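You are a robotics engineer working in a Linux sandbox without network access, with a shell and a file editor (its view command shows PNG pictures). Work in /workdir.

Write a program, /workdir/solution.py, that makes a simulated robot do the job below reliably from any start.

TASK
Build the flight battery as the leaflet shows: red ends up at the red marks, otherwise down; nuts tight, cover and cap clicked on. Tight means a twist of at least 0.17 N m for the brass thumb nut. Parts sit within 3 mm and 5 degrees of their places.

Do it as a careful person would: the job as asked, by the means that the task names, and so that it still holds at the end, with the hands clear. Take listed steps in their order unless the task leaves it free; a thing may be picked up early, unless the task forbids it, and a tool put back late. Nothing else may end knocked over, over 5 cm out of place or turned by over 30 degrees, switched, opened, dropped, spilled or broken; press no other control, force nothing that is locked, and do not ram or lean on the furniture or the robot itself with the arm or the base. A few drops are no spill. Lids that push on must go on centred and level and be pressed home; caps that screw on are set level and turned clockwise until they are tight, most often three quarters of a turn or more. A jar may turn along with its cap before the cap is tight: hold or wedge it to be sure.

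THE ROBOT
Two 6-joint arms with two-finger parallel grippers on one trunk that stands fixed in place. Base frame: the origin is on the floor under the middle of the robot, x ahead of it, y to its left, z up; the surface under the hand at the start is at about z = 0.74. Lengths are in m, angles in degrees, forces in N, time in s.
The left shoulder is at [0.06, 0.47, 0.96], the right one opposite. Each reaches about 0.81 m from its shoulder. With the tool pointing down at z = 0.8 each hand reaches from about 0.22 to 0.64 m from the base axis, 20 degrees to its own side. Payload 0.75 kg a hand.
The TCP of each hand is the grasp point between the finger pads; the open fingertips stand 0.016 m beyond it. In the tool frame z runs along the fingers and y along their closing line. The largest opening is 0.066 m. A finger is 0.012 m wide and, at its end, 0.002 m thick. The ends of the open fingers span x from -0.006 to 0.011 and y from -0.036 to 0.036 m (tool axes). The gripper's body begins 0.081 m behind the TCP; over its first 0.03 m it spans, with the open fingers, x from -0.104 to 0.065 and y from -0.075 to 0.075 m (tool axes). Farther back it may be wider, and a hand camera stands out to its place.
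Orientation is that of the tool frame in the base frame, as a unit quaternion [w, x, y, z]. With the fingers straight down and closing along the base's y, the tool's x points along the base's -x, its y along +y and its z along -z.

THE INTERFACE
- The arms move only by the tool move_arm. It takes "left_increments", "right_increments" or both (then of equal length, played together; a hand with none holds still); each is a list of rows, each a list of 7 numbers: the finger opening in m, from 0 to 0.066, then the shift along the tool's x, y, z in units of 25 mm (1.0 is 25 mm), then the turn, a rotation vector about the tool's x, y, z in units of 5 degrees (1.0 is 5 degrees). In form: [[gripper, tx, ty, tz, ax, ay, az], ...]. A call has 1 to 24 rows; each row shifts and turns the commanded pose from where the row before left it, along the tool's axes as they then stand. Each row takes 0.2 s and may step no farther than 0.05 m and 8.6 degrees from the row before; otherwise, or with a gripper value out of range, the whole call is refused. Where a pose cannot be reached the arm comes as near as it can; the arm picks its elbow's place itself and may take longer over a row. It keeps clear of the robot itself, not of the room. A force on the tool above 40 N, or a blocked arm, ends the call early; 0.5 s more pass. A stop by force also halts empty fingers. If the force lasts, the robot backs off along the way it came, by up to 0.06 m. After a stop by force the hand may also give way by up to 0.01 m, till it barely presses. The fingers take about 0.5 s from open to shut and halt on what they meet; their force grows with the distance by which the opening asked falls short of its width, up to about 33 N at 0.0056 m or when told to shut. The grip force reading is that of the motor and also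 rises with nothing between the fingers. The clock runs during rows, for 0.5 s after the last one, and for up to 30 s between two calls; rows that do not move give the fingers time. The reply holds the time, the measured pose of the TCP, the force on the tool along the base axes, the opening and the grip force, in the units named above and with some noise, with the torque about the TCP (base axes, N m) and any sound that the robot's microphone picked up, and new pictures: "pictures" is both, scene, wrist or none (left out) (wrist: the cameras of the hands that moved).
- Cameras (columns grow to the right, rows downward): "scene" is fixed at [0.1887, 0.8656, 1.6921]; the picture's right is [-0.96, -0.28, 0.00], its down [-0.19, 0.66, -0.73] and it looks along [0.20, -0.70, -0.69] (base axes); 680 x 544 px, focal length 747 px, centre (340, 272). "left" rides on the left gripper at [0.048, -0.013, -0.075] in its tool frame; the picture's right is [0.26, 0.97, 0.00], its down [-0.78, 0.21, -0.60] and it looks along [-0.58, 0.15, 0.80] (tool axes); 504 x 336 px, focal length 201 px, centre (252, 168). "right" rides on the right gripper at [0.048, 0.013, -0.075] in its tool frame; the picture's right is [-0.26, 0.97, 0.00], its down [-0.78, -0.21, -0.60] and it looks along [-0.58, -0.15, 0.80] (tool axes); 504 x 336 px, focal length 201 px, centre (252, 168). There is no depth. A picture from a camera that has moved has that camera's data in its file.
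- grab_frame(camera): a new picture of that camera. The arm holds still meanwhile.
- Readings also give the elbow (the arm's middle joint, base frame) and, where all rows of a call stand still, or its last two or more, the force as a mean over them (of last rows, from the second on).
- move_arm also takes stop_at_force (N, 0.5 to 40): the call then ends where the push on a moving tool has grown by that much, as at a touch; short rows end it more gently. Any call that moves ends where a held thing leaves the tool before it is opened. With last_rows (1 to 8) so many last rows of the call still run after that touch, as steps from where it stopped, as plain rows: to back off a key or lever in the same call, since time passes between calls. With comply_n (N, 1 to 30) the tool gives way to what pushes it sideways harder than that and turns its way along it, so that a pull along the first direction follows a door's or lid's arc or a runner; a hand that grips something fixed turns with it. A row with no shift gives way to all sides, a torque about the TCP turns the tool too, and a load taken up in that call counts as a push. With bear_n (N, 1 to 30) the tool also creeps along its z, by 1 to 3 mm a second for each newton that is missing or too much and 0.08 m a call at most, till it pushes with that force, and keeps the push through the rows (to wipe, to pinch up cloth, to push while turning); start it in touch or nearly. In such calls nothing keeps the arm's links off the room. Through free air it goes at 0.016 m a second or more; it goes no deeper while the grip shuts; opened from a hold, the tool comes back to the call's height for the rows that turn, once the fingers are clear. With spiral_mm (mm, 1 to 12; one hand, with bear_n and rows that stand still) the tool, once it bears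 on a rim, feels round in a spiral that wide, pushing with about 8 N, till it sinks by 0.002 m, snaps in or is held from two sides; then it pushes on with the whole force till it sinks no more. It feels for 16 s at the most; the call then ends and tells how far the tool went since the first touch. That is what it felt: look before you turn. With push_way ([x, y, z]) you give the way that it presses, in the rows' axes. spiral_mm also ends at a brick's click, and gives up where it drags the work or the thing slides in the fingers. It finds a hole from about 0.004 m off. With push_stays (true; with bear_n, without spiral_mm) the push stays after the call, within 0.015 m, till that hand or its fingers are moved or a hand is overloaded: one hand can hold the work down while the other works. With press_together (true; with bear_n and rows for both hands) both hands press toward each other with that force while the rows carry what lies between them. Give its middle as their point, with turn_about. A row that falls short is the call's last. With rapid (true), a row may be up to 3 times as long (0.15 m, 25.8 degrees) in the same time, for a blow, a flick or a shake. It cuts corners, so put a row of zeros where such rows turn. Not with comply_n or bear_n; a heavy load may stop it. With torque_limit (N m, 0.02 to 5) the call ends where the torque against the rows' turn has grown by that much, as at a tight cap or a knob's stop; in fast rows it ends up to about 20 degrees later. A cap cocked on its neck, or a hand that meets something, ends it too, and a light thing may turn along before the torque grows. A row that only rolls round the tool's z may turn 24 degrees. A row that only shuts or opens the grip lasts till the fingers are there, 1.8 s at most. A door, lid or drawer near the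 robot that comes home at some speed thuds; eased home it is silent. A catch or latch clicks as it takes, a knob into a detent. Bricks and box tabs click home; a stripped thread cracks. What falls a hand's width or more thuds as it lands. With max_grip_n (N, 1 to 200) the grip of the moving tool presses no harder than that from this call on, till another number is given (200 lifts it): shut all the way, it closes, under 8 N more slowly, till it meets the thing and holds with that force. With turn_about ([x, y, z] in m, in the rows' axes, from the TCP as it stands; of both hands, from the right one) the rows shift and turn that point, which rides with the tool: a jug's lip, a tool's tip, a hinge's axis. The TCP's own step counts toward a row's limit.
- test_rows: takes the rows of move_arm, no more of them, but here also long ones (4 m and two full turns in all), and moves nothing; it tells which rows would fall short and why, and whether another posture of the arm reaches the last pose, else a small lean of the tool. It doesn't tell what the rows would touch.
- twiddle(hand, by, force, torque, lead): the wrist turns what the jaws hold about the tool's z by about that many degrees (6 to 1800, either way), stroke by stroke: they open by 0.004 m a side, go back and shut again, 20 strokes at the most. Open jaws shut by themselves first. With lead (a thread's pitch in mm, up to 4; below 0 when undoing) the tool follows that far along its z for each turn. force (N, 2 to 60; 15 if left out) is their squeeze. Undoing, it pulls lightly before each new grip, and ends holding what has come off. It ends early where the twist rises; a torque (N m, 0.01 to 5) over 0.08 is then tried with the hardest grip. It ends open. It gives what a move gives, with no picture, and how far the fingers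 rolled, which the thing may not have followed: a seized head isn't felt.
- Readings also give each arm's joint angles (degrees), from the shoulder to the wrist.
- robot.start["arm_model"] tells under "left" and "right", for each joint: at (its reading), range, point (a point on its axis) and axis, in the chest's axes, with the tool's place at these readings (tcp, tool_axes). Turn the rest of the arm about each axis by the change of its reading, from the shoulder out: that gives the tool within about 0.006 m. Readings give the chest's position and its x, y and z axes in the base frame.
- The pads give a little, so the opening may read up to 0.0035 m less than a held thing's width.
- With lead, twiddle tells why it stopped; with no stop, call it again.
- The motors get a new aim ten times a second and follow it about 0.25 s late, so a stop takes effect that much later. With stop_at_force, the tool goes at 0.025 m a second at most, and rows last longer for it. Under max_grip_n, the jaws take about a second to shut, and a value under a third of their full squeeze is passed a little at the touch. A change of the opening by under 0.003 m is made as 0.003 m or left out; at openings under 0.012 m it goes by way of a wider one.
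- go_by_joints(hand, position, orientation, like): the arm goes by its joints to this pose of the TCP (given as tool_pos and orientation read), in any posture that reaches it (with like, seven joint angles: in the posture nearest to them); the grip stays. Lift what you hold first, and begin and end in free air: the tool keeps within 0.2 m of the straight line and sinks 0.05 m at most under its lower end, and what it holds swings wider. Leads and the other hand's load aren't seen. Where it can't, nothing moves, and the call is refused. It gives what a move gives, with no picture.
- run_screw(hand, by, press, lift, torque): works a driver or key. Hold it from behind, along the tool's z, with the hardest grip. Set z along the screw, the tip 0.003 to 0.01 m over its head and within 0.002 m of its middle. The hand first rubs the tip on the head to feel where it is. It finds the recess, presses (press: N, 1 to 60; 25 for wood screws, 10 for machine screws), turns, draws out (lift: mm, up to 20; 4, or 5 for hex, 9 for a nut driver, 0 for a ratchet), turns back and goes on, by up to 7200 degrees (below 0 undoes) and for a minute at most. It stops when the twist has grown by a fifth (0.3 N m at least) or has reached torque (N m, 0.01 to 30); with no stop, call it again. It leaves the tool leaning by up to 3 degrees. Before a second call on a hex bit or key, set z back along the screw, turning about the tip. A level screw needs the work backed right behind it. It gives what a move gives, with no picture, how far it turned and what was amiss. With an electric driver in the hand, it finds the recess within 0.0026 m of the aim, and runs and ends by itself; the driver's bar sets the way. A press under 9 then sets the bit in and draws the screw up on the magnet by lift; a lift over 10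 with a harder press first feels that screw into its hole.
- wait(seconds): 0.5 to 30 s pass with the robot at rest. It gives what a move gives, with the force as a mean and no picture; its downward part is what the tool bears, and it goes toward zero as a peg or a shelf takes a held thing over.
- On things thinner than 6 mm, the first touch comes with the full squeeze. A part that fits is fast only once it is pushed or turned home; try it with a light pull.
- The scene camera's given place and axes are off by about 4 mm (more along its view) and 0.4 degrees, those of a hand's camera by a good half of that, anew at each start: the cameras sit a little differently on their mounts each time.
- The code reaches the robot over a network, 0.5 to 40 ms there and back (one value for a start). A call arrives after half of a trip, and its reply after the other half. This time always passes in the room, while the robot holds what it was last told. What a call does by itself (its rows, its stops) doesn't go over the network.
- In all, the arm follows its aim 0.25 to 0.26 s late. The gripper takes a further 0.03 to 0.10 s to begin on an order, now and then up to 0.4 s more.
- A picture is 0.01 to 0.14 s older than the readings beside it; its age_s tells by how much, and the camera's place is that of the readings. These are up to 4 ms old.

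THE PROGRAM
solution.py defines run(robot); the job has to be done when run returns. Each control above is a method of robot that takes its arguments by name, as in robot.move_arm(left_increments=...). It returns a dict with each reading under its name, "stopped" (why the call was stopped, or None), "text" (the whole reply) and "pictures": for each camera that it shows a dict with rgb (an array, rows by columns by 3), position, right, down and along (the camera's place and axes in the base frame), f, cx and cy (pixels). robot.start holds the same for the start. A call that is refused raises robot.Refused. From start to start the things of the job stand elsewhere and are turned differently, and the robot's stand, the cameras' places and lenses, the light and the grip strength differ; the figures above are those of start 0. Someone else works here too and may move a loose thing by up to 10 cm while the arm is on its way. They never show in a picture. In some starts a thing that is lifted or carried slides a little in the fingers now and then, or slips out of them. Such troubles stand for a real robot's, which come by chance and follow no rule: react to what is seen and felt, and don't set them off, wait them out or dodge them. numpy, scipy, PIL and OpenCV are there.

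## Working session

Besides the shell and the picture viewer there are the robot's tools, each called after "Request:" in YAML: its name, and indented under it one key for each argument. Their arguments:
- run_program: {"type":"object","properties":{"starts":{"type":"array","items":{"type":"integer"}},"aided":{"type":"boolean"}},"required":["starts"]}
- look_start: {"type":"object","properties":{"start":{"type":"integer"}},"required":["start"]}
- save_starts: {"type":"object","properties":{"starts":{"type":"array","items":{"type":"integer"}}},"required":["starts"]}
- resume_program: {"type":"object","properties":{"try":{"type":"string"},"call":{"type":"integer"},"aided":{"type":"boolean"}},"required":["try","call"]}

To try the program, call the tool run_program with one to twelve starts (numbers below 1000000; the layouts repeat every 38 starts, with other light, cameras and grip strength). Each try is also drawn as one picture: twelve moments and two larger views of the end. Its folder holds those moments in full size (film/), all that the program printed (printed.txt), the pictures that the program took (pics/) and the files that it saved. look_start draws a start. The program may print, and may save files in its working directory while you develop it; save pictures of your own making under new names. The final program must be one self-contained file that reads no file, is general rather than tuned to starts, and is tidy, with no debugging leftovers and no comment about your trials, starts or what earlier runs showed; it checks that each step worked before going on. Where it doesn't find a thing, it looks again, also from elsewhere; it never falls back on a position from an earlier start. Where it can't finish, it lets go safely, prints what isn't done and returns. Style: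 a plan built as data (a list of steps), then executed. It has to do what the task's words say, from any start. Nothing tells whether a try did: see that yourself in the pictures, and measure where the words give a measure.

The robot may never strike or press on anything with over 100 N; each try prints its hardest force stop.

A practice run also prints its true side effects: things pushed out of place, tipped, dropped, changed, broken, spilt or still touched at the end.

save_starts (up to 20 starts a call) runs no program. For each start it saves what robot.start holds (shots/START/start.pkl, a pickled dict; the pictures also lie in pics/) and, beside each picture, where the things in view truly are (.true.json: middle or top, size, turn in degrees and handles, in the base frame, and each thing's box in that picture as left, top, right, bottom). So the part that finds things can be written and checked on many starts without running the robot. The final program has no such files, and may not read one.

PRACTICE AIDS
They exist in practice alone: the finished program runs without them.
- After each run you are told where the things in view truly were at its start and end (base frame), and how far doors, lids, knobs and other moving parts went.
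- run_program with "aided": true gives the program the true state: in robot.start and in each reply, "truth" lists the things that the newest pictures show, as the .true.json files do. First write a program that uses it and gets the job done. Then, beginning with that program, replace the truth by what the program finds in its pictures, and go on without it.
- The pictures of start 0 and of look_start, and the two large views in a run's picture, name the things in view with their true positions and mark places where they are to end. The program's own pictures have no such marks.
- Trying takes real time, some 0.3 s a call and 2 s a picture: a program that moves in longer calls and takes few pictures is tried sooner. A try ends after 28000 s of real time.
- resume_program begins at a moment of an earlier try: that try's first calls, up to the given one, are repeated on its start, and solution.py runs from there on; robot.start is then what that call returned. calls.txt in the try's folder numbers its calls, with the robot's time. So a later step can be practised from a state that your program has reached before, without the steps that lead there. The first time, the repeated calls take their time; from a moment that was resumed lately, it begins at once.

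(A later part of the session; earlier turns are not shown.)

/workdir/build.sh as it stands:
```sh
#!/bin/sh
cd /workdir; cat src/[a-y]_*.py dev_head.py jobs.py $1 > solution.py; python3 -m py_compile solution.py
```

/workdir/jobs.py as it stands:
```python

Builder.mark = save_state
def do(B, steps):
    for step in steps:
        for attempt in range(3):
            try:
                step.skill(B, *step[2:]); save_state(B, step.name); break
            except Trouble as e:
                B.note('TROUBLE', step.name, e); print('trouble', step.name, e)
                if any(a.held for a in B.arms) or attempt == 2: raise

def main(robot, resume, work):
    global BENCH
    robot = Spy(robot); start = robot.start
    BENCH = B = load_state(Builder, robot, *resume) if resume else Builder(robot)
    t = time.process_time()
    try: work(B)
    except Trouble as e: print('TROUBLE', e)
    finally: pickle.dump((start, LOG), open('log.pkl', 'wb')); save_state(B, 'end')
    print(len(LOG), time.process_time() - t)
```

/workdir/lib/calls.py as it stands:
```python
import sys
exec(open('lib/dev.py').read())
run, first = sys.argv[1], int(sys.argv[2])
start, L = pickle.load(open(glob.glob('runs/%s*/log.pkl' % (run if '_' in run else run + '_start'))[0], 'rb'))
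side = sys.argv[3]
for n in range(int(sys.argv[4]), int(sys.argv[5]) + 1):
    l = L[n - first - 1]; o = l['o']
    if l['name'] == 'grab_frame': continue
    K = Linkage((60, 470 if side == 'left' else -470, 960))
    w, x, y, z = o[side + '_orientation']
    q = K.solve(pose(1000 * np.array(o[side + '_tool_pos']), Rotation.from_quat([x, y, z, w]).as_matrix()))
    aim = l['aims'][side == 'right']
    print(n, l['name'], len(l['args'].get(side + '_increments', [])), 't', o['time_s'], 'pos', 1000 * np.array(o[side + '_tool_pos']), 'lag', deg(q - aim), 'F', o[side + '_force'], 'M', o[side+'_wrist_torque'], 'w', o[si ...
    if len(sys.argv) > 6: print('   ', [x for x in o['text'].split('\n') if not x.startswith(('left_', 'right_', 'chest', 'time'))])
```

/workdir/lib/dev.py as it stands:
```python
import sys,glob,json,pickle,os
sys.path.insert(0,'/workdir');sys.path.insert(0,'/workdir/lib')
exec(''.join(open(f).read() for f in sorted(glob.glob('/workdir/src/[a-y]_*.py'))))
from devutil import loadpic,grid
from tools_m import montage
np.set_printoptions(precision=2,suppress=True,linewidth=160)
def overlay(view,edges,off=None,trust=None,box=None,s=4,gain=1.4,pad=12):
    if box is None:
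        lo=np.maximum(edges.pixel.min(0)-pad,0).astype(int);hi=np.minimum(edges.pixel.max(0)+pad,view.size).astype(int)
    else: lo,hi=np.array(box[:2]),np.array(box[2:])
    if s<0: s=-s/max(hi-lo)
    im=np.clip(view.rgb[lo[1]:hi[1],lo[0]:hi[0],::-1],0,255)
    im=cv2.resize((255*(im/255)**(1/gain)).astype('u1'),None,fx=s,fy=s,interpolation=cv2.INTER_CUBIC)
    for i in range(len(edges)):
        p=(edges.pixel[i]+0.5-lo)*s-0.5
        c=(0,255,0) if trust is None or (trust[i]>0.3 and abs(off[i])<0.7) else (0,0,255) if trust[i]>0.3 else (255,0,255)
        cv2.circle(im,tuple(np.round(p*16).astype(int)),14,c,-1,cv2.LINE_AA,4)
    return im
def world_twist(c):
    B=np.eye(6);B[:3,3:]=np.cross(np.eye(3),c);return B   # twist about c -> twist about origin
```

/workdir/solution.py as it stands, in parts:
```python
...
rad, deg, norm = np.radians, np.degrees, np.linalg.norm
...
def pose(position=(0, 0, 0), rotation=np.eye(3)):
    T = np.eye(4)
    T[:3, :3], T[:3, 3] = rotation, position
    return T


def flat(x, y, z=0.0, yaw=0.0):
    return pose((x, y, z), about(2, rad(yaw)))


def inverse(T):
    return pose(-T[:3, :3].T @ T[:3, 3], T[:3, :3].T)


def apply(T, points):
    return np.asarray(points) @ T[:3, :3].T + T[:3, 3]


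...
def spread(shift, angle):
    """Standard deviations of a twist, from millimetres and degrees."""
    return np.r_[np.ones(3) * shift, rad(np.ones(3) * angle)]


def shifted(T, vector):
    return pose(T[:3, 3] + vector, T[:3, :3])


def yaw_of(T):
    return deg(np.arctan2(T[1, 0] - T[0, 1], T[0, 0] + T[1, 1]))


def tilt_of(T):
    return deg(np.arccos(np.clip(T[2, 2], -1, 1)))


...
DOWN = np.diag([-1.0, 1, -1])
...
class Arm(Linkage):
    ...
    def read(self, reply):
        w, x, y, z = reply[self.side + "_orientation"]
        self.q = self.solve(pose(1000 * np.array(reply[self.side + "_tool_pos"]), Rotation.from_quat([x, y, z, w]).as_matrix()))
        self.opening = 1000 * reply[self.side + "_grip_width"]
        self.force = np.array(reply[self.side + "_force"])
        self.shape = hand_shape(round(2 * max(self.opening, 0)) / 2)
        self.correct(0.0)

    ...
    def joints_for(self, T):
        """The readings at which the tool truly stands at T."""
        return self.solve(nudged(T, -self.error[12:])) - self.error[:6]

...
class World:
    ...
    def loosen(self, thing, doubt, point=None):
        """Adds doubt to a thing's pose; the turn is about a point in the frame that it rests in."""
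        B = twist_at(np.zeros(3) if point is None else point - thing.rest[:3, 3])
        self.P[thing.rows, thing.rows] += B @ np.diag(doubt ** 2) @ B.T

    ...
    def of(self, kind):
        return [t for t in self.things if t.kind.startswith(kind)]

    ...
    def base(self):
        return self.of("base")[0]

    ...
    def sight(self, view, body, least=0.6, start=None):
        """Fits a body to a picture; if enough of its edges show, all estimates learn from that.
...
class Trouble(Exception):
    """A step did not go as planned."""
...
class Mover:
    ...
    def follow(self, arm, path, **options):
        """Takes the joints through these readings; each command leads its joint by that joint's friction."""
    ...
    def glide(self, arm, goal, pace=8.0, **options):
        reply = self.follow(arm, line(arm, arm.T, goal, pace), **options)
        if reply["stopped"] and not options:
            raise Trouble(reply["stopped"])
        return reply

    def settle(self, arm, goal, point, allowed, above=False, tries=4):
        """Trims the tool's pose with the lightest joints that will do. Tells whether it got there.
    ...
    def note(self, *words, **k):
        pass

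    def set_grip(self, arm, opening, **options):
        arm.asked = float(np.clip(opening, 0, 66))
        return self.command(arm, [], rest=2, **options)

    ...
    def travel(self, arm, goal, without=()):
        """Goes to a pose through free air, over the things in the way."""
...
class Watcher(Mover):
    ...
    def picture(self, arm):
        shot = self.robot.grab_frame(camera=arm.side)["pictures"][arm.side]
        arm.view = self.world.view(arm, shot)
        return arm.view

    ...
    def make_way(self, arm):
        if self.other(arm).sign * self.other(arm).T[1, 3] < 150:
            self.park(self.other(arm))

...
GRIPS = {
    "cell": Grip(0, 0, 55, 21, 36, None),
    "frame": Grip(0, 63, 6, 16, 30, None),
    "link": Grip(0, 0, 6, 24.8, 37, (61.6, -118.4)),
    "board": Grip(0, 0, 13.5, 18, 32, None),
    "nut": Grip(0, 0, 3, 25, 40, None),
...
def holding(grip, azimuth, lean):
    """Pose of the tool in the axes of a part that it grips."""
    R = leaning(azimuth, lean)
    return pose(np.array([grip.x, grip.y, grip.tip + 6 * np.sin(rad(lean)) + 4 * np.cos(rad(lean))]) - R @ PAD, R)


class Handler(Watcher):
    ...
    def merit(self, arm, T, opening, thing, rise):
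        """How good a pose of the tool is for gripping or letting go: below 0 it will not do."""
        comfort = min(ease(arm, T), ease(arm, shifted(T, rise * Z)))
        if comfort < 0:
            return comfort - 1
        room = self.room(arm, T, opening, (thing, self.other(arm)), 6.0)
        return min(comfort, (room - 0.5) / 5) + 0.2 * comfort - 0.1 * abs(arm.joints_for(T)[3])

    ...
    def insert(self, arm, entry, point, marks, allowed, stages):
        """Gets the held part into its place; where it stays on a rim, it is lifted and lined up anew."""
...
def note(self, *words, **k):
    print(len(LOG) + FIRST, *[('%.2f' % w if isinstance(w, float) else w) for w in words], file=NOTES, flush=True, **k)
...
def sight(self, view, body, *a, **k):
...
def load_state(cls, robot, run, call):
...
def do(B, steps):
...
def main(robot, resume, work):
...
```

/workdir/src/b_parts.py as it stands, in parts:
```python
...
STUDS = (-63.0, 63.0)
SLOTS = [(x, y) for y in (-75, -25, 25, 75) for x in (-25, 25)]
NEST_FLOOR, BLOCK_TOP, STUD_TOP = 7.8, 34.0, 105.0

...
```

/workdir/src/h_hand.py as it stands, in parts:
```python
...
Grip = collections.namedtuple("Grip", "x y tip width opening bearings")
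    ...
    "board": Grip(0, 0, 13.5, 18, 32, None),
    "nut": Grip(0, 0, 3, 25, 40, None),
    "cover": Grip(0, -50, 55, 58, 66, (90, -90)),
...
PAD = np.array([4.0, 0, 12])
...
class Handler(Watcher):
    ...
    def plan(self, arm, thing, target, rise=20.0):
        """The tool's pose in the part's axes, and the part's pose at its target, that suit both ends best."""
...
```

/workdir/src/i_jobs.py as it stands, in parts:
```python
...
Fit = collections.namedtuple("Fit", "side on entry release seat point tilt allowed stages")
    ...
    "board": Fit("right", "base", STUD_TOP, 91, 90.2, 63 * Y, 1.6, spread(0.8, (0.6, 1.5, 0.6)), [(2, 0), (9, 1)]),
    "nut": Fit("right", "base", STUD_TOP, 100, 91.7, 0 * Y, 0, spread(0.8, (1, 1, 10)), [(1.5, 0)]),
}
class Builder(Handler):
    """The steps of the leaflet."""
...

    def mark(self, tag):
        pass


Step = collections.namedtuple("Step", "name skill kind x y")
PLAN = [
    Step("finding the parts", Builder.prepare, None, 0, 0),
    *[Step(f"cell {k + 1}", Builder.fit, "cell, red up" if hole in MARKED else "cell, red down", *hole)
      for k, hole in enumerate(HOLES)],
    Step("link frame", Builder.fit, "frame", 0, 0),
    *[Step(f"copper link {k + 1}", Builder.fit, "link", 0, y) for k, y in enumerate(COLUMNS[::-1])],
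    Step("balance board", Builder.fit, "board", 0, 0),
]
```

```bash
cd /workdir && cat > t.py <<'E'
import sys, os; os.chdir('/tmp'); sys.path.insert(0,'/workdir')
from solution import *
import solution as S
class R: pass
B = load_state(Builder, R(), '029_start2', 400); S.BENCH=B
W=B.world
for t in W.things: print(t.kind, t.T[:3,3], yaw_of(t.T))
g = GRIPS['nut']._replace(tip=5.5)
for arm,y in ((B.right,-63),(B.left,63),(B.right,63)):
    T = W.base.T @ flat(0,y,91.7)
    for lean in range(15,56,5):
        good=[az for az in range(-120,121,4) if B.merit(arm, T@holding(g,az,lean), 34, None, 8)>0.1]
        print(arm.side,y,lean,good and (good[0],good[-1],len(good)*4-4))
E
python3 t.py
```

```text
base [573.96 -27.72 747.95] 0.46252437846132355
link [572.49   9.7  823.54] -0.34709727313149397
link [573.77 -41.58 823.96] -0.3644957415416203
frame [573.67 -27.84 821.26] 0.006377704589999156
board [573.4  -27.78 838.61] 0.47311612221244387
link [573.52 -65.17 823.8 ] 0.1758458224589652
cover [ 646.34 -233.    739.85] 7.107334063813296
link [572.97 -15.71 823.81] -0.091391011255632
nut [ 476.01 -383.1   740.  ] -0.13121152646423972
nut [ 543.09 -397.45  740.  ] 0.5786912715251704
cap [ 744.04 -380.91  740.  ] -0.7368627513785458
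rack [392.5  111.28 740.06] -24.386192119775874
cell, red up [586.08 -15.11 751.36] -71.57294352816673
cell, red down [585.31  10.51 751.5 ] 60.51782940231643
cell, red down [586.49 -39.98 752.58] 48.45993265430852
cell, red down [560.4  -14.95 751.06] 60.59410810352963
cell, red down [561.55 -65.1  752.08] 60.434016009036945
cell, red up [560.1   10.08 751.49] 96.48714549134696
cell, red up [586.9  -65.09 751.43] 60.52942054424434
cell, red up [561.56 -40.27 751.23] 60.524062409524895
right -63 15 (12, 56, 44)
right -63 20 (-8, 80, 88)
right -63 25 (-16, 88, 104)
right -63 30 (-24, 96, 120)
right -63 35 (-24, 96, 120)
right -63 40 (-28, 100, 128)
right -63 45 (-28, 100, 128)
right -63 50 (-28, 100, 108)
right -63 55 (-28, 100, 100)
left 63 15 []
left 63 20 []
left 63 25 (-60, -20, 40)
left 63 30 (-76, -4, 72)
left 63 35 (-84, 4, 88)
left 63 40 (-88, 8, 96)
left 63 45 (-92, 8, 100)
left 63 50 (-92, 12, 84)
left 63 55 (-92, 12, 76)
right 63 15 []
right 63 20 []
right 63 25 []
right 63 30 []
right 63 35 []
right 63 40 (28, 60, 32)
right 63 45 (20, 68, 48)
right 63 50 (12, 40, 28)
right 63 55 (12, 36, 24)
```

```bash
cd /workdir && python3 - <<'E'
import re
p='src/h_hand.py'; s=open(p).read()
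s=s.replace('"nut": Grip(0, 0, 3, 25, 40, None)','"nut": Grip(0, 0, 5, 25, 40, None)')
open(p,'w').write(s)
p='src/i_jobs.py'; s=open(p).read()
s=s.replace('''    "nut": Fit("right", "base", STUD_TOP, 100, 91.7, 0 * Y, 0, spread(0.8, (1, 1, 10)), [(1.5, 0)]),''','''    "nut": Fit("right", "base", STUD_TOP, 99, 97.7, 0 * Y, 0, spread(0.8, (1, 1, 10)), [(2, 0)]),''')
s=s.replace('''    def mark(self, tag):
        pass
''','''    def mark(self, tag):
        pass

    def stroke(self, arm, nut):
        """The lean, and the bearings from first to last, that give a hand its longest clockwise turn of a nut."""
        T, options = flat(*nut.T[:3, 3]), []
        for lean in range(20, 46, 5):
            fits = [self.merit(arm, T @ holding(GRIPS["nut"], azimuth, lean), 34, nut, 8) > 0.2 for azimuth in range(120, -121, -4)]
            for good, run in itertools.groupby(zip(fits, range(120, -121, -4)), key=lambda pair: pair[0]):
                bearings = [azimuth for _, azimuth in run]
                if good and len(bearings) > 5:
                    options.append((len(bearings) - lean / 2, lean, bearings))
        if not options:
            raise Trouble("the nut is out of reach")
        return max(options)[1:]

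    def gauge(self, arm, nut):
        """The gap between a nut and the board, by a new picture."""
        world, view = self.world, self.picture(arm)
        world.loosen(world.base, spread((0.2, 0.2, 0.02), (0.02, 0.02, 0.1)))
        world.loosen(nut, spread((0.3, 0.3, 0.6), 0.3))
        for thing in (world.base, world.of("board")[0]):
            world.sight(view, thing)
        seen = world.sight(view, nut, 0.5)
        self.note("gauge", seen, view.share, apply(inverse(world.base.T), nut.T[:3, 3]), apply(inverse(world.base.T), world.of("board")[0].T[:3, 3]))
        return (nut.T - world.base.T)[2, 3] - BOARD_TOP

    def screw(self, gap, x, y, limit=0.25):
        """Turns a nut down, stroke by stroke, till it has this gap to the board or is tight."""
        arm, grip = self.left if y > 0 else self.right, GRIPS["nut"]
        nut = min(self.world.of("nut"), key=lambda t: norm(t.T[:3, 3] - apply(self.world.base.T, (x, y, BOARD_TOP))))
        self.make_way(arm)
        lean, bearings = self.stroke(arm, nut)
        self.note("stroke", lean, bearings[0], bearings[-1])

        def tool(azimuth, rise=0.0):
            return flat(*nut.T[:3, 3] + rise * Z) @ holding(grip, azimuth, lean)

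        self.set_grip(arm, 36)
        self.travel(arm, tool(bearings[0], 25))
        self.world.loosen(nut, spread((0.5, 0.5, 1.5), 0.5))
        self.gauge(arm, nut)
        self.glide(arm, tool(bearings[0], 2), 4)
        for count in range(60):
            if self.gauge(arm, nut) < gap:
                break
            self.settle(arm, tool(bearings[0], 0.5), PAD, spread((2, 2, 2), 3))
            self.set_grip(arm, 0)
            reply = self.follow(arm, [arm.joints_for(tool(azimuth, -0.5)) for azimuth in bearings[2::2]], torque_limit=limit)
            now = deg(np.arctan2(arm.T[1, 2], arm.T[0, 2]))
            self.note("turned", count, now, arm.opening, reply["stopped"], reply[arm.side + "_wrist_torque"], deg(arm.q - arm.aim), [x for x in reply['text'].split('\\n') if not x.startswith(('left', 'right', 'chest', 'time'))])
            self.set_grip(arm, 34)
            if reply["stopped"]:
                break
            self.follow(arm, [arm.joints_for(tool(azimuth, 1)) for azimuth in np.linspace(now, bearings[0], 12)[1:]])
        self.gauge(arm, nut)
        self.glide(arm, shifted(arm.T, 30 * Z), 6)
''')
s=s.replace('''    Step("balance board", Builder.fit, "board", 0, 0),
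''','''    Step("balance board", Builder.fit, "board", 0, 0),
    Step("left thumb nut", Builder.fit, "nut", 0, STUDS[1]),
    Step("right thumb nut", Builder.fit, "nut", 0, STUDS[0]),
    Step("running the right nut down", Builder.screw, 1.2, 0, STUDS[0]),
    Step("tightening the left nut", Builder.screw, -9, 0, STUDS[1]),
    Step("tightening the right nut", Builder.screw, -9, 0, STUDS[0]),
''')
open(p,'w').write(s)
p='src/b_parts.py'; s=open(p).read()
s=s.replace('NEST_FLOOR, BLOCK_TOP, STUD_TOP = 7.8, 34.0, 105.0','NEST_FLOOR, BLOCK_TOP, BOARD_TOP, STUD_TOP = 7.8, 34.0, 91.7, 105.0')
open(p,'w').write(s)
E
cat > ex.py <<'E'
def work(B):
    do(B, PLAN[15:])
def run(robot): main(robot, ('029_start2', 400), work)
E
./build.sh ex.py; cat > t.py <<'E'
import sys, os; os.chdir('/tmp'); sys.path.insert(0,'/workdir')
from solution import *
import solution as S
class R: pass
B = load_state(Builder, R(), '029_start2', 400); S.BENCH=B
W=B.world
print([s.name for s in PLAN[15:]])
for y in (63,-63):
  for t in W.of('nut'):
    sc,hold,final=B.plan(B.right,t,W.base.T@flat(0,y,99))
    print(y,sc,tilt_of(hold@pose(rotation=DOWN)))
nut=W.of('nut')[0]
for arm,y in ((B.left,63),(B.right,-63)):
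    nut.rest=W.base.T@flat(0,y,97.7); l,b=B.stroke(arm,nut); print(l,b[0],b[-1])
E
python3 t.py
```

```text
['left thumb nut', 'right thumb nut', 'running the right nut down', 'tightening the left nut', 'tightening the right nut']
63 0.9541764050830164 45.0
63 0.9541764050830164 45.0
-63 1.189641249300448 19.999999999999993
-63 1.18294956310867 19.999999999999993
40 8 -88
25 88 -16
```

Request:
resume_program:
  try: "029_start2"
  call: 400

```text
start 2: the program ran to its end; ended at 1286 s after 392 calls; force stops 0; side effects: none; picture: runs/034_start2/film.png
truly, at the start (base frame, m): round cell middle [0.403, 0.189, 0.781], turned 65.0 degrees; round cell middle [0.449, 0.168, 0.781], turned 65.0 degrees; round cell middle [0.382, 0.144, 0.781], turned 65.0 degrees; round cell middle [0.428, 0.123, 0.781], turned 65.0 degrees; round cell middle [0.361, 0.098, 0.781], turned 65.0 degrees; round cell middle [0.407, 0.077, 0.781], turned 65.0 degrees; round cell middle [0.34, 0.053, 0.781], turned 65.0 degrees; round cell middle [0.386, 0.032, 0.781], turned 65.0 degrees; link frame middle [0.559, 0.229, 0.748], turned -72.0 degrees; copper link middle [0.407, -0.064, 0.746], turned -61.0 degrees; copper link middle [0.457, -0.132, 0.746], turned -71.0 degrees; copper link middle [0.431, -0.231, 0.746], turned -69.0 degrees; copper link middle [0.467, -0.279, 0.746], turned -74.0 degrees; balance board middle [0.559, -0.25, 0.756], turned -94.0 degrees; brass thumb nut middle [0.474, -0.384, 0.747], turned -99.0 degrees; brass thumb nut middle [0.541, -0.4, 0.747], turned -98.0 degrees
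truly, at the end (base frame, m): round cell middle [0.562, -0.067, 0.786], turned 143.0 degrees; round cell middle [0.563, 0.008, 0.786], turned -176.0 degrees; round cell middle [0.588, 0.008, 0.786], turned 148.0 degrees; link frame middle [0.575, -0.029, 0.829], turned -91.0 degrees; copper link middle [0.575, -0.067, 0.83], turned -91.0 degrees; balance board middle [0.575, -0.03, 0.854], turned -91.0 degrees; brass thumb nut middle [0.575, 0.033, 0.847], turned -53.0 degrees; brass thumb nut middle [0.575, -0.093, 0.847], turned 58.0 degrees; battery cover middle [0.645, -0.236, 0.78], turned -83.0 degrees; connector cap middle [0.742, -0.385, 0.747], turned -97.0 degrees; battery base middle [0.575, -0.03, 0.799], turned -90.0 degrees; battery leaflet middle [0.807, -0.017, 0.873], turned -90.0 degrees; cell holder middle [0.395, 0.111, 0.751], turned -115.0 degrees; stub aerial middle [0.59, -0.475, 0.761], turned -90.0 degrees; thumb nut middle [0.528, -0.478, 0.749], turned -90.0 degrees; thumb nut middle [0.47, -0.478, 0.749], turned -90.0 degrees
392 19.737498468
```

```bash
cd /workdir; grep -v settle runs/034_start2/notes.txt | cut -c1-230 | awk 'NR<45 || NR%4==0' | head -90; echo ...; grep -n "stroke" runs/034_start2/notes.txt; grep -v settle runs/034_start2/notes.txt | tail -32 | cut -c1-330
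```

```text
400 choose nut 0.95
400 post [557.07 100.74 922.46] [532.86 184.87 912.07] 0.94
406 seen 0.86 [ 476.13 -383.48  739.92]
411 at grip True 0.75 [ 0.04  1.08  0.24  0.   -0.01 -0.01]
412 shut 23.90 [ 0.24  0.99  0.14  0.   -0.01 -0.01]
413 STATE lifted
418 watch right base None None 0.00; 418 watch right nut True 0.72 0.29; 418 watch left base None None 0.00; 418 watch left nut False 0.54 0.27; 418 
421 watch right base None None 0.00; 421 watch right nut True 0.73 0.06; 421 watch left base None None 0.00; 421 watch left nut False 0.48 0.28; 421 
422 feel [-0.48 -0.13 -2.22] [ 0.07 -0.4   0.16]
422 STATE entered
423 lower [-0.4   0.05 -0.2 ] [ 0.09 -0.1   0.11]
426 seated nut True 0.67 [-0.1  -0.1   0.19] [0.51 0.06 0.  ]
427 seated nut True 0.79 [-0.   -0.12  0.25] [ 0.47 -0.02  0.  ]
427 STATE left thumb nut
427 choose nut 1.17
431 seen 0.94 [ 543.55 -397.59  739.95]
440 at grip True 0.96 [-0.31 -0.04 -0.75 -0.    0.   -0.  ]
441 shut 22.30 [ 0.19 -0.22 -0.65 -0.   -0.   -0.  ]
442 STATE lifted
446 watch right base True 0.72 3.25; 446 watch right nut True 0.75 0.61; 446 watch left base None None 0.00; 446 watch left nut None None 0.00; 446 
449 watch right base True 0.72 1.82; 449 watch right nut True 0.77 0.12; 449 watch left base None None 0.00; 449 watch left nut None None 0.00; 449 
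450 feel [-0.81 -0.   -6.79] [-0.2   0.27 -0.27]
450 STATE entered
453 seated nut None None [0. 0. 0.] [0. 0. 0.]
454 seated nut True 0.90 [ 0.43 -0.28  0.63] [ 0.36 -0.09  0.  ]
454 STATE right thumb nut
455 stroke 25 88 -16
458 gauge True 0.82 [  0.47 -62.83  97.99] [-0.29  0.1  90.69]
460 gauge True 0.78 [  0.6  -62.51  97.89] [-0.21  0.11 90.77]
464 turned 0 -16.11 22.30 None [0.11, -0.17, 0.11] [-0.43  0.99 -0.12  0.27  0.53 -0.53] []
467 gauge True 0.80 [  0.56 -62.3   97.49] [-0.42  0.1  90.84]
469 turned 1 -16.36 23.60 None [-0.02, 0.05, 0.13] [-0.44  1.18 -0.19  0.27  0.54 -0.62] []
472 gauge True 0.78 [  0.61 -62.19  97.11] [-0.44  0.06 90.9 ]
474 turned 2 -16.10 23.80 None [0.23, -0.03, 0.16] [-0.37  0.61  0.83  0.01 -0.04 -0.  ] []
477 gauge True 0.78 [  0.57 -62.19  96.77] [-0.51  0.   90.97]
479 turned 3 -15.75 22.20 None [0.37, -0.16, 0.11] [-0.56  0.88  0.49  0.48  0.02 -0.29] []
482 gauge True 0.78 [  0.54 -62.08  96.36] [-0.01  0.02 91.03]
485 turned 4 -16.26 23.20 None [0.17, -0.02, 0.13] [-0.36  0.59  0.94 -0.09 -0.17 -0.21] []
488 gauge True 0.73 [  0.61 -62.11  95.98] [ 0.26  0.04 91.08]
491 turned 5 -15.81 23.90 None [0.12, 0.1, 0.11] [-0.46  0.49  1.01  0.15 -0.25 -0.26] []
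494 gauge True 0.75 [  0.69 -62.06  95.74] [ 0.34  0.15 91.12]
497 turned 6 -16.44 22.20 None [0.36, -0.14, 0.15] [-0.46  0.79  0.4  -0.01  0.24 -0.02] []
500 gauge True 0.72 [  0.75 -62.05  95.55] [ 0.3   0.07 91.16]
503 turned 7 -15.75 22.30 None [0.39, -0.03, 0.12] [-0.36  0.19  1.66  0.08 -0.52  0.01] []
515 turned 9 -16.25 23.40 None [0.2, -0.1, 0.13] [-0.32  0.32  1.34 -0.2  -0.24  0.09] []
527 turned 11 -15.70 22.30 None [0.34, -0.12, 0.14] [-0.35  0.1   1.76 -0.03 -0.57 -0.03] []
541 turned 13 -15.89 22.40 None [0.34, 0.01, 0.15] [-0.23 -0.33  2.63 -0.19 -0.96  0.34] []
553 turned 15 -15.36 23.00 None [0.12, -0.06, 0.11] [-0.27 -0.91  3.68 -0.12 -1.56  0.51] []
563 gauge True 0.73 [  0.81 -61.99  92.62] [ 0.26 -0.7  91.47]
572 gauge True 0.75 [ 0.9  61.75 98.34] [ 0.26 -0.67 91.42]
585 gauge True 0.75 [ 0.72 63.   98.05] [ 0.26 -0.65 91.38]
595 gauge True 0.76 [ 0.67 63.17 97.57] [ 0.26 -0.64 91.35]
605 gauge True 0.71 [ 0.63 62.79 97.05] [ 0.26 -0.63 91.33]
615 gauge True 0.73 [ 0.44 62.58 96.64] [ 0.26 -0.61 91.31]
625 gauge True 0.74 [ 0.51 62.34 96.3 ] [ 0.26 -0.61 91.3 ]
635 gauge True 0.72 [ 0.6  62.42 95.77] [ 0.26 -0.6  91.28]
647 gauge True 0.73 [ 0.38 62.56 95.32] [ 0.26 -0.59 91.28]
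658 gauge True 0.73 [ 0.34 62.39 94.86] [ 0.26 -0.59 91.27]
671 gauge True 0.77 [ 0.39 62.06 94.5 ] [ 0.26 -0.58 91.26]
686 gauge True 0.76 [ 0.37 62.1  94.03] [ 0.26 -0.58 91.26]
701 gauge True 0.72 [ 0.42 62.21 93.65] [ 0.26 -0.58 91.26]
715 gauge True 0.71 [ 0.42 62.31 93.09] [ 0.26 -0.58 91.25]
731 gauge True 0.67 [ 0.55 62.9  92.49] [ 0.26 -0.58 91.25]
745 gauge True 0.77 [ 0.65 63.12 92.33] [ 0.56  0.31 91.17]
755 gauge True 0.77 [  1.26 -61.74  92.69] [ 0.69 -0.01 91.21]
770 gauge True 0.72 [  1.2  -61.82  92.31] [ 0.28 -0.53 91.24]
783 gauge True 0.69 [  0.83 -61.86  91.92] [ 0.08 -0.98 91.23]
792 STATE end
...
39:455 stroke 25 88 -16
112:566 stroke 35 0 -84
234:749 stroke 25 88 -16
689 turned 20 -79.94 23.80 None [0.04, -0.09, 0.14] [-0.51  1.31 -1.    1.2   1.16 -1.59] []
692 gauge True 0.67 [ 0.41 62.17 93.85] [ 0.26 -0.58 91.26]
698 turned 21 -80.15 22.30 None [-0.05, -0.21, 0.12] [-0.37  1.25 -0.95  1.11  1.37 -1.33] []
701 gauge True 0.72 [ 0.42 62.21 93.65] [ 0.26 -0.58 91.26]
705 turned 22 -80.03 22.40 None [0.16, -0.03, 0.07] [-0.59  1.02 -0.14  1.15  0.79 -1.29] []
708 gauge True 0.68 [ 0.4  62.39 93.37] [ 0.26 -0.58 91.25]
712 turned 23 -80.52 22.30 None [-0.16, -0.16, 0.06] [-0.26  1.32 -0.91  1.01  1.57 -1.26] []
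715 gauge True 0.71 [ 0.42 62.31 93.09] [ 0.26 -0.58 91.25]
721 turned 24 -80.10 22.20 None [-0.01, -0.31, 0.17] [-0.43  0.83 -0.15  0.5   0.63 -0.89] []
724 gauge True 0.70 [ 0.48 62.69 92.81] [ 0.26 -0.58 91.25]
728 turned 25 -80.24 23.20 None [-0.05, -0.26, 0.17] [-0.54  1.5  -1.15  1.5   1.49 -1.77] []
731 gauge True 0.67 [ 0.55 62.9  92.49] [ 0.26 -0.58 91.25]
736 turned 26 -80.42 23.80 None [0.02, -0.28, 0.18] [-0.38  1.24 -0.98  0.91  1.43 -1.2 ] []
739 gauge True 0.67 [ 0.68 62.53 92.38] [ 0.26 -0.58 91.25]
743 turned 27 -80.14 22.40 stopped in row 12 (left hand): the torque grew by the amount asked; the commanded pose is now the measured one [0.08, 0.3, 0.0] [0.   1.58 0.55 0.11 0.1  0.  ] ['stopped in row 12 (left hand): the torque grew by the amount asked; the commanded pose is now the measured one']
745 gauge True 0.77 [ 0.65 63.12 92.33] [ 0.56  0.31 91.17]
746 STATE tightening the left nut
749 stroke 25 88 -16
753 gauge True 0.82 [  1.19 -61.54  92.1 ] [ 0.64  0.22 91.18]
755 gauge True 0.77 [  1.26 -61.74  92.69] [ 0.69 -0.01 91.21]
758 turned 0 -16.21 23.00 None [0.32, -0.17, 0.14] [-0.19 -0.66  3.4  -0.5  -1.41  0.58] []
761 gauge True 0.73 [  1.22 -61.75  92.57] [ 0.51 -0.27 91.24]
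767 turned 1 -16.15 22.30 None [0.37, -0.05, 0.18] [-0.02 -0.92  4.05 -0.29 -1.59  0.89] []
770 gauge True 0.72 [  1.2  -61.82  92.31] [ 0.28 -0.53 91.24]
773 turned 2 -16.41 22.30 None [0.34, -0.16, 0.23] [-0.06 -0.58  3.2  -0.35 -1.08  0.46] []
776 gauge True 0.69 [  1.03 -61.9   92.06] [ 0.13 -0.81 91.23]
780 turned 3 -16.46 22.40 None [0.28, -0.24, 0.25] [-0.08 -0.44  3.01 -0.31 -0.97  0.23] []
783 gauge True 0.69 [  0.83 -61.86  91.92] [ 0.08 -0.98 91.23]
789 turned 4 -12.14 22.60 stopped in row 21 (right hand): the torque grew by the amount asked; the commanded pose is now the measured one [-0.23, 0.07, -0.14] [0.   1.58 0.55 0.08 0.06 0.  ] ['stopped in row 21 (right hand): the torque grew by the amount asked; the commanded pose is now the measured one']
791 gauge True 0.74 [  0.3  -63.04  92.54] [-0.07 -0.53 91.2 ]
792 STATE tightening the right nut
792 STATE end
```

View /workdir/runs/034_start2/film.png

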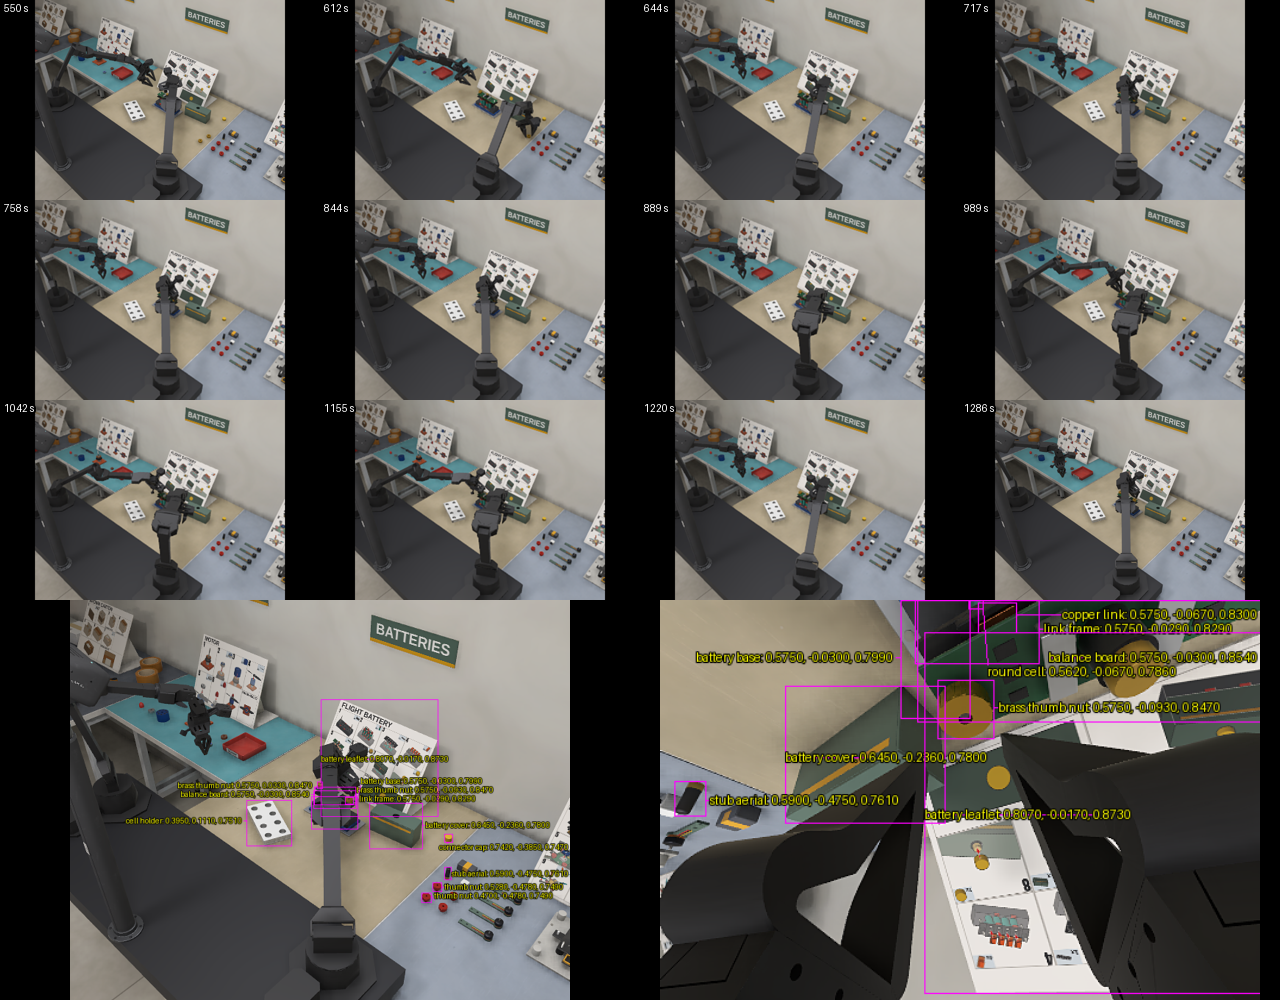

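```bash
cd /workdir && python3 lib/calls.py 034 400 right 459 478 | cut -c1-200; echo; python3 lib/calls.py 034 400 right 545 566 | cut -c1-200;  echo; python3 lib/calls.py 034 400 right 776 792 | cut -c1-200; echo;  python3 lib/calls.py 034 400 left 732 746 | cut -c1-200
```

```text
459 move_arm 7 t 641.9 pos [ 580.6 -100.5  885.3] lag [-0.39  2.6  -1.02 -0.36  0.82  0.33] F [13.6, 6.8, -0.1] M [-0.08, 0.07, -0.05] w 0.0343 None 
461 move_arm 3 t 643.3 pos [ 577.  -100.5  875.2] lag [-0.29  2.42  0.   -0.55  0.33  0.38] F [13.8, 6.2, -2.3] M [-0.03, -0.09, -0.17] w 0.0343 None 
462 move_arm 3 t 644.4 pos [ 577.3 -100.   878.7] lag [-0.27  2.38  0.33 -0.38  0.4   0.1 ] F [-5.4, -3.2, -4.0] M [0.11, -0.09, 0.04] w 0.0343 None 
463 move_arm 2 t 645.5 pos [578.  -99.8 879. ] lag [-0.27  2.31  0.42 -0.41  0.13  0.03] F [18.0, 9.2, 0.5] M [-0.03, 0.26, 0.1] w 0.0229 None 
464 move_arm 22 t 650.5 pos [ 575.3 -101.6  866.1] lag [-0.43  0.99 -0.12  0.27  0.53 -0.53] F [-15.4, -13.4, 1.2] M [0.11, -0.17, 0.11] w 0.0223 None 
465 move_arm 2 t 651.6 pos [ 575.9 -100.6  865. ] lag [-0.38  1.06  0.01  0.2   0.06 -0.26] F [5.3, 2.9, 3.4] M [-0.16, 0.08, 0.03] w 0.0343 None 
466 move_arm 23 t 656.8 pos [578.4 -98.5 876.8] lag [ 0.4   1.03  0.38 -0.43 -0.02  0.39] F [-3.7, -1.7, 0.7] M [-0.07, -0.07, -0.11] w 0.0343 None 
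468 move_arm 2 t 658.2 pos [578.  -99.  876.7] lag [ 0.33  1.57 -0.68 -0.36  0.94  0.41] F [-18.9, -8.8, -1.1] M [-0.04, -0.07, -0.01] w 0.0238 None 
469 move_arm 22 t 664.1 pos [ 575.3 -101.6  864.1] lag [-0.44  1.18 -0.19  0.27  0.54 -0.62] F [-4.2, -4.8, 1.8] M [-0.02, 0.05, 0.13] w 0.0236 None 
470 move_arm 2 t 665.2 pos [ 575.1 -101.3  863.9] lag [-0.39  1.26 -0.31  0.23  0.62 -0.34] F [-2.6, -2.7, 1.5] M [-0.12, 0.01, 0.08] w 0.0336 None 
471 move_arm 23 t 670.3 pos [578.  -99.2 877. ] lag [ 0.35  1.11  0.07 -0.49  0.48  0.88] F [-19.7, -10.4, -0.8] M [0.09, 0.0, -0.1] w 0.0336 None 
473 move_arm 2 t 671.7 pos [578.3 -99.2 877.1] lag [ 0.29  1.27 -0.21 -0.31  0.63  0.52] F [4.1, 2.7, 3.0] M [-0.22, 0.17, -0.03] w 0.0238 None 
474 move_arm 22 t 677.5 pos [ 575.  -101.8  864.6] lag [-0.37  0.61  0.83  0.01 -0.04 -0.  ] F [-15.1, -15.5, 0.7] M [0.23, -0.03, 0.16] w 0.0238 None 
475 move_arm 2 t 678.6 pos [ 573.5 -101.2  861.8] lag [-0.27  1.24  0.03  0.18  0.69 -0.2 ] F [-16.7, -14.7, -0.7] M [0.04, -0.12, -0.07] w 0.0338 None 
476 move_arm 23 t 683.7 pos [578.7 -98.1 875.5] lag [ 0.41  1.65 -0.76 -0.5   0.68  0.81] F [7.7, 4.3, 2.1] M [-0.02, 0.16, -0.06] w 0.0338 None 
478 move_arm 2 t 685.1 pos [578.2 -97.9 875.3] lag [ 0.44  1.52 -0.47 -0.47  0.56  0.61] F [-10.5, -4.2, -0.3] M [-0.02, -0.19, -0.05] w 0.0222 None 

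545 move_arm 3 t 838.2 pos [577.4 -98.6 874.4] lag [ 0.66 -0.69  3.34 -0.16 -0.75 -0.36] F [-20.0, -10.9, -0.7] M [0.04, 0.04, 0.12] w 0.0344 None 
546 move_arm 2 t 839.3 pos [578.4 -98.2 874.5] lag [ 0.67 -0.62  3.21 -0.19 -0.97 -0.3 ] F [10.5, 5.5, 4.4] M [-0.2, 0.25, 0.11] w 0.0238 None 
547 move_arm 21 t 844.0 pos [ 573.  -101.6  862.6] lag [-0.24 -0.78  3.34 -0.1  -1.35  0.47] F [-13.5, -14.2, 0.9] M [0.3, -0.04, 0.14] w 0.0224 None 
548 move_arm 2 t 845.2 pos [567.8 -98.2 860.8] lag [ 0.35 -0.38  2.81 -0.16 -0.34  0.76] F [-17.1, -13.8, 0.1] M [0.02, -0.16, 0.06] w 0.0344 None 
549 move_arm 23 t 850.3 pos [573.8 -97.2 873.8] lag [ 0.78 -1.17  4.43 -0.52 -1.97 -0.11] F [-20.3, -11.1, -1.1] M [-0.07, -0.12, -0.08] w 0.0346 None 
551 move_arm 3 t 851.7 pos [577.3 -97.8 873.6] lag [ 0.76 -0.83  3.71 -0.06 -1.21 -0.39] F [-8.6, -5.2, -0.3] M [0.03, 0.11, 0.13] w 0.0344 None 
552 move_arm 2 t 852.8 pos [578.1 -98.3 873.5] lag [ 0.73 -0.57  3.17 -0.28 -0.92  0.01] F [-18.9, -10.3, 0.0] M [0.13, 0.05, -0.01] w 0.0238 None 
553 move_arm 21 t 859.2 pos [ 573.2 -102.   861.8] lag [-0.27 -0.91  3.68 -0.12 -1.56  0.51] F [-14.2, -14.3, 0.1] M [0.12, -0.06, 0.11] w 0.023 None 
554 move_arm 2 t 860.1 pos [568.4 -96.8 860.4] lag [0.37 0.13 1.79 0.04 0.1  0.38] F [-17.2, -16.2, -0.6] M [0.0, -0.12, -0.01] w 0.034 None 
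555 move_arm 23 t 865.2 pos [573.9 -98.  874.5] lag [ 0.7  -1.17  4.21 -0.56 -1.6  -0.2 ] F [-19.1, -10.1, -0.7] M [-0.01, -0.1, -0.15] w 0.0342 None 
557 move_arm 3 t 866.7 pos [579.7 -97.9 873.4] lag [ 0.71 -0.58  3.22 -0.4  -1.36 -0.35] F [1.6, 1.1, 1.1] M [0.04, 0.08, 0.14] w 0.034 None 
558 move_arm 2 t 867.8 pos [579.2 -97.7 873.3] lag [ 0.73 -0.47  3.01 -0.35 -1.12 -0.35] F [1.0, 0.6, 2.7] M [-0.13, -0.12, -0.07] w 0.024 None 
559 move_arm 21 t 873.3 pos [ 574.2 -102.2  861.8] lag [-0.34 -0.77  3.4  -0.11 -1.51  0.15] F [-12.8, -15.4, 0.4] M [0.32, -0.11, 0.16] w 0.0239 None 
560 move_arm 2 t 874.5 pos [569.1 -95.5 859.9] lag [ 0.46 -0.56  3.34 -0.23 -1.49  0.51] F [8.2, 6.7, 2.0] M [-0.14, 0.03, 0.03] w 0.0338 None 
561 move_arm 23 t 879.6 pos [573.8 -96.7 874.2] lag [ 0.81 -1.15  4.22 -0.53 -1.82 -0.07] F [-20.5, -9.3, -0.9] M [-0.05, -0.1, -0.11] w 0.034 None 
564 move_arm 7 t 882.1 pos [571.8 -99.7 907.7] lag [ 0.78  1.02  3.14 -0.48 -0.85  0.1 ] F [-1.8, -0.5, -6.1] M [0.12, -0.06, 0.09] w 0.0338 None 
565 move_arm 16 t 885.8 pos [ 468.3 -204.   990.3] lag [  2.75  32.2  -39.47   9.38   4.13 -27.35] F [11.2, 6.7, 1.4] M [0.05, -0.06, 0.08] w 0.0338 None 
566 move_arm 15 t 889.4 pos [ 320.6 -325.   984.3] lag [ 1.4  -0.05  0.89 -0.27 -0.18  0.68] F [8.0, 5.1, 2.0] M [-0.04, 0.05, 0.1] w 0.0338 None 

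777 move_arm 3 t 1252.6 pos [578.7 -98.5 867.8] lag [ 0.63 -1.29  4.65 -0.13 -2.29 -0.74] F [11.3, 5.7, 1.0] M [0.03, 0.12, 0.03] w 0.0343 None 
778 move_arm 3 t 1253.7 pos [ 577.6 -100.   870.4] lag [ 0.66 -1.38  4.88 -0.35 -1.92 -0.35] F [-16.8, -8.8, -0.1] M [0.09, -0.05, -0.03] w 0.0343 None 
779 move_arm 2 t 1254.8 pos [ 577.8 -100.3  870.5] lag [ 0.63 -1.37  4.84 -0.34 -1.88 -0.36] F [-9.2, -4.0, 0.4] M [-0.11, 0.02, -0.06] w 0.0236 None 
780 move_arm 21 t 1262.0 pos [ 573.2 -100.5  858.9] lag [-0.08 -0.44  3.01 -0.31 -0.97  0.23] F [-13.8, -16.2, -0.5] M [0.28, -0.24, 0.25] w 0.0224 None 
781 move_arm 2 t 1263.1 pos [569.1 -94.  859. ] lag [ 0.61 -0.04  2.2  -0.29 -0.52  1.02] F [6.2, 4.8, 1.0] M [-0.08, 0.05, 0.06] w 0.0344 None 
782 move_arm 23 t 1268.3 pos [574.1 -97.  875.7] lag [ 0.76 -1.42  4.25 -0.56 -1.58 -0.  ] F [-19.2, -10.5, -1.3] M [-0.05, -0.09, -0.11] w 0.0346 None 
784 move_arm 3 t 1269.7 pos [579.1 -97.5 874.3] lag [ 0.8  -1.09  2.84 -0.42 -0.94 -0.13] F [-0.3, -0.6, 2.6] M [0.01, 0.1, 0.09] w 0.0344 None 
785 move_arm 3 t 1270.8 pos [578.5 -98.5 868.6] lag [ 0.75 -1.03  3.01  0.03 -1.21 -0.26] F [-6.3, -3.7, 1.3] M [0.09, -0.05, 0.04] w 0.0344 None 
786 move_arm 3 t 1272.0 pos [577.3 -99.9 867. ] lag [ 0.77 -1.09  3.83 -0.15 -1.44  0.05] F [-9.6, -4.3, 0.3] M [0.02, -0.04, -0.15] w 0.0344 None 
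787 move_arm 3 t 1273.1 pos [ 578.4 -100.1  869.1] lag [ 0.79 -0.93  3.76 -0.64 -1.2   0.06] F [-15.9, -9.3, -1.1] M [0.05, -0.02, 0.02] w 0.0344 None 
788 move_arm 2 t 1274.2 pos [ 578.6 -100.   869.5] lag [ 0.74 -0.71  3.27 -0.5  -0.87 -0.12] F [-21.3, -11.0, 0.3] M [-0.03, -0.18, -0.02] w 0.0235 None 
789 move_arm 21 t 1282.4 pos [ 574.4 -101.   857.8] lag [-0.47 -2.81  7.95  0.28 -5.26 -3.3 ] F [16.3, 13.9, 2.0] M [-0.23, 0.07, -0.14] w 0.0226 stopped in row 21 (right hand): the torque grew by the
790 move_arm 2 t 1283.3 pos [ 572.8 -101.8  857.7] lag [ 0.02  1.39  0.85  0.18  0.34 -0.03] F [-1.3, -0.1, -0.4] M [0.01, -0.1, 0.04] w 0.0335 None 
792 move_arm 7 t 1285.5 pos [ 570.9 -102.5  887.6] lag [ 0.02  2.88 -0.06  0.08  1.32  0.34] F [-1.5, -1.8, -5.5] M [0.0, -0.13, -0.06] w 0.0335 None 

732 move_arm 3 t 1164.8 pos [569.5  25.  872.6] lag [ 0.3   1.45 -2.62 -1.37  2.37  1.52] F [4.7, -5.0, 3.2] M [0.06, 0.19, -0.01] w 0.0341 None 
733 move_arm 3 t 1166.0 pos [568.5  27.4 863.8] lag [ 0.27  1.51 -1.89 -0.92  1.84  0.89] F [6.3, -7.5, 1.0] M [0.0, 0.12, 0.15] w 0.0341 None 
734 move_arm 3 t 1167.1 pos [568.4  28.  868.6] lag [ 0.24  1.36 -1.51 -0.55  2.05  0.88] F [-12.7, 14.0, 0.2] M [0.01, -0.03, 0.0] w 0.0341 None 
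735 move_arm 2 t 1168.2 pos [568.5  26.4 868.4] lag [ 0.19  1.53 -1.75 -0.62  1.84  1.05] F [11.1, -13.1, 4.0] M [0.06, 0.16, 0.0] w 0.0238 None 
736 move_arm 12 t 1171.5 pos [572.5  33.1 865.2] lag [-0.38  1.24 -0.98  0.91  1.43 -1.2 ] F [-18.8, 9.9, 0.4] M [0.02, -0.28, 0.18] w 0.0238 None 
737 move_arm 2 t 1172.7 pos [572.9  33.  867.7] lag [-0.26  1.43 -1.74  0.6   2.08 -1.19] F [-19.1, 11.2, 0.7] M [0.05, -0.05, 0.12] w 0.0338 None 
738 move_arm 12 t 1175.6 pos [567.7  25.8 873.2] lag [ 0.24  1.11 -1.32 -1.18  1.88  1.73] F [-15.0, 18.2, 0.4] M [-0.11, 0.05, -0.13] w 0.0338 None 
740 move_arm 3 t 1177.0 pos [570.   25.8 872.9] lag [ 0.23  1.44 -2.71 -1.06  2.54  1.66] F [3.5, -3.7, 3.0] M [0.07, 0.16, 0.03] w 0.0338 None 
741 move_arm 3 t 1178.1 pos [567.9  26.7 865.8] lag [ 0.2   1.55 -2.56 -0.98  2.47  0.98] F [-4.8, 5.4, 1.0] M [0.06, -0.03, 0.15] w 0.0338 None 
742 move_arm 2 t 1179.2 pos [568.3  26.3 865.7] lag [ 0.17  1.53 -2.41 -0.73  2.17  0.99] F [8.0, -7.6, 4.1] M [-0.05, 0.19, 0.01] w 0.0239 None 
743 move_arm 12 t 1184.3 pos [572.3  34.8 863. ] lag [-0.35  0.9   0.03  1.08  0.86 -2.14] F [0.2, -0.5, 0.7] M [0.08, 0.3, 0.0] w 0.0224 stopped in row 12 (left hand): the torque grew by the amount a
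744 move_arm 2 t 1185.5 pos [572.5  34.8 861.6] lag [-0.03  1.37  1.28  0.04 -0.65  0.2 ] F [8.8, -4.6, 0.5] M [-0.08, 0.11, 0.01] w 0.0344 None 
746 move_arm 7 t 1187.6 pos [571.5  35.8 886.4] lag [-0.03  2.4   1.71  0.04 -0.41  0.33] F [0.0, 1.2, -5.4] M [-0.13, -0.07, -0.04] w 0.0344 None 
```

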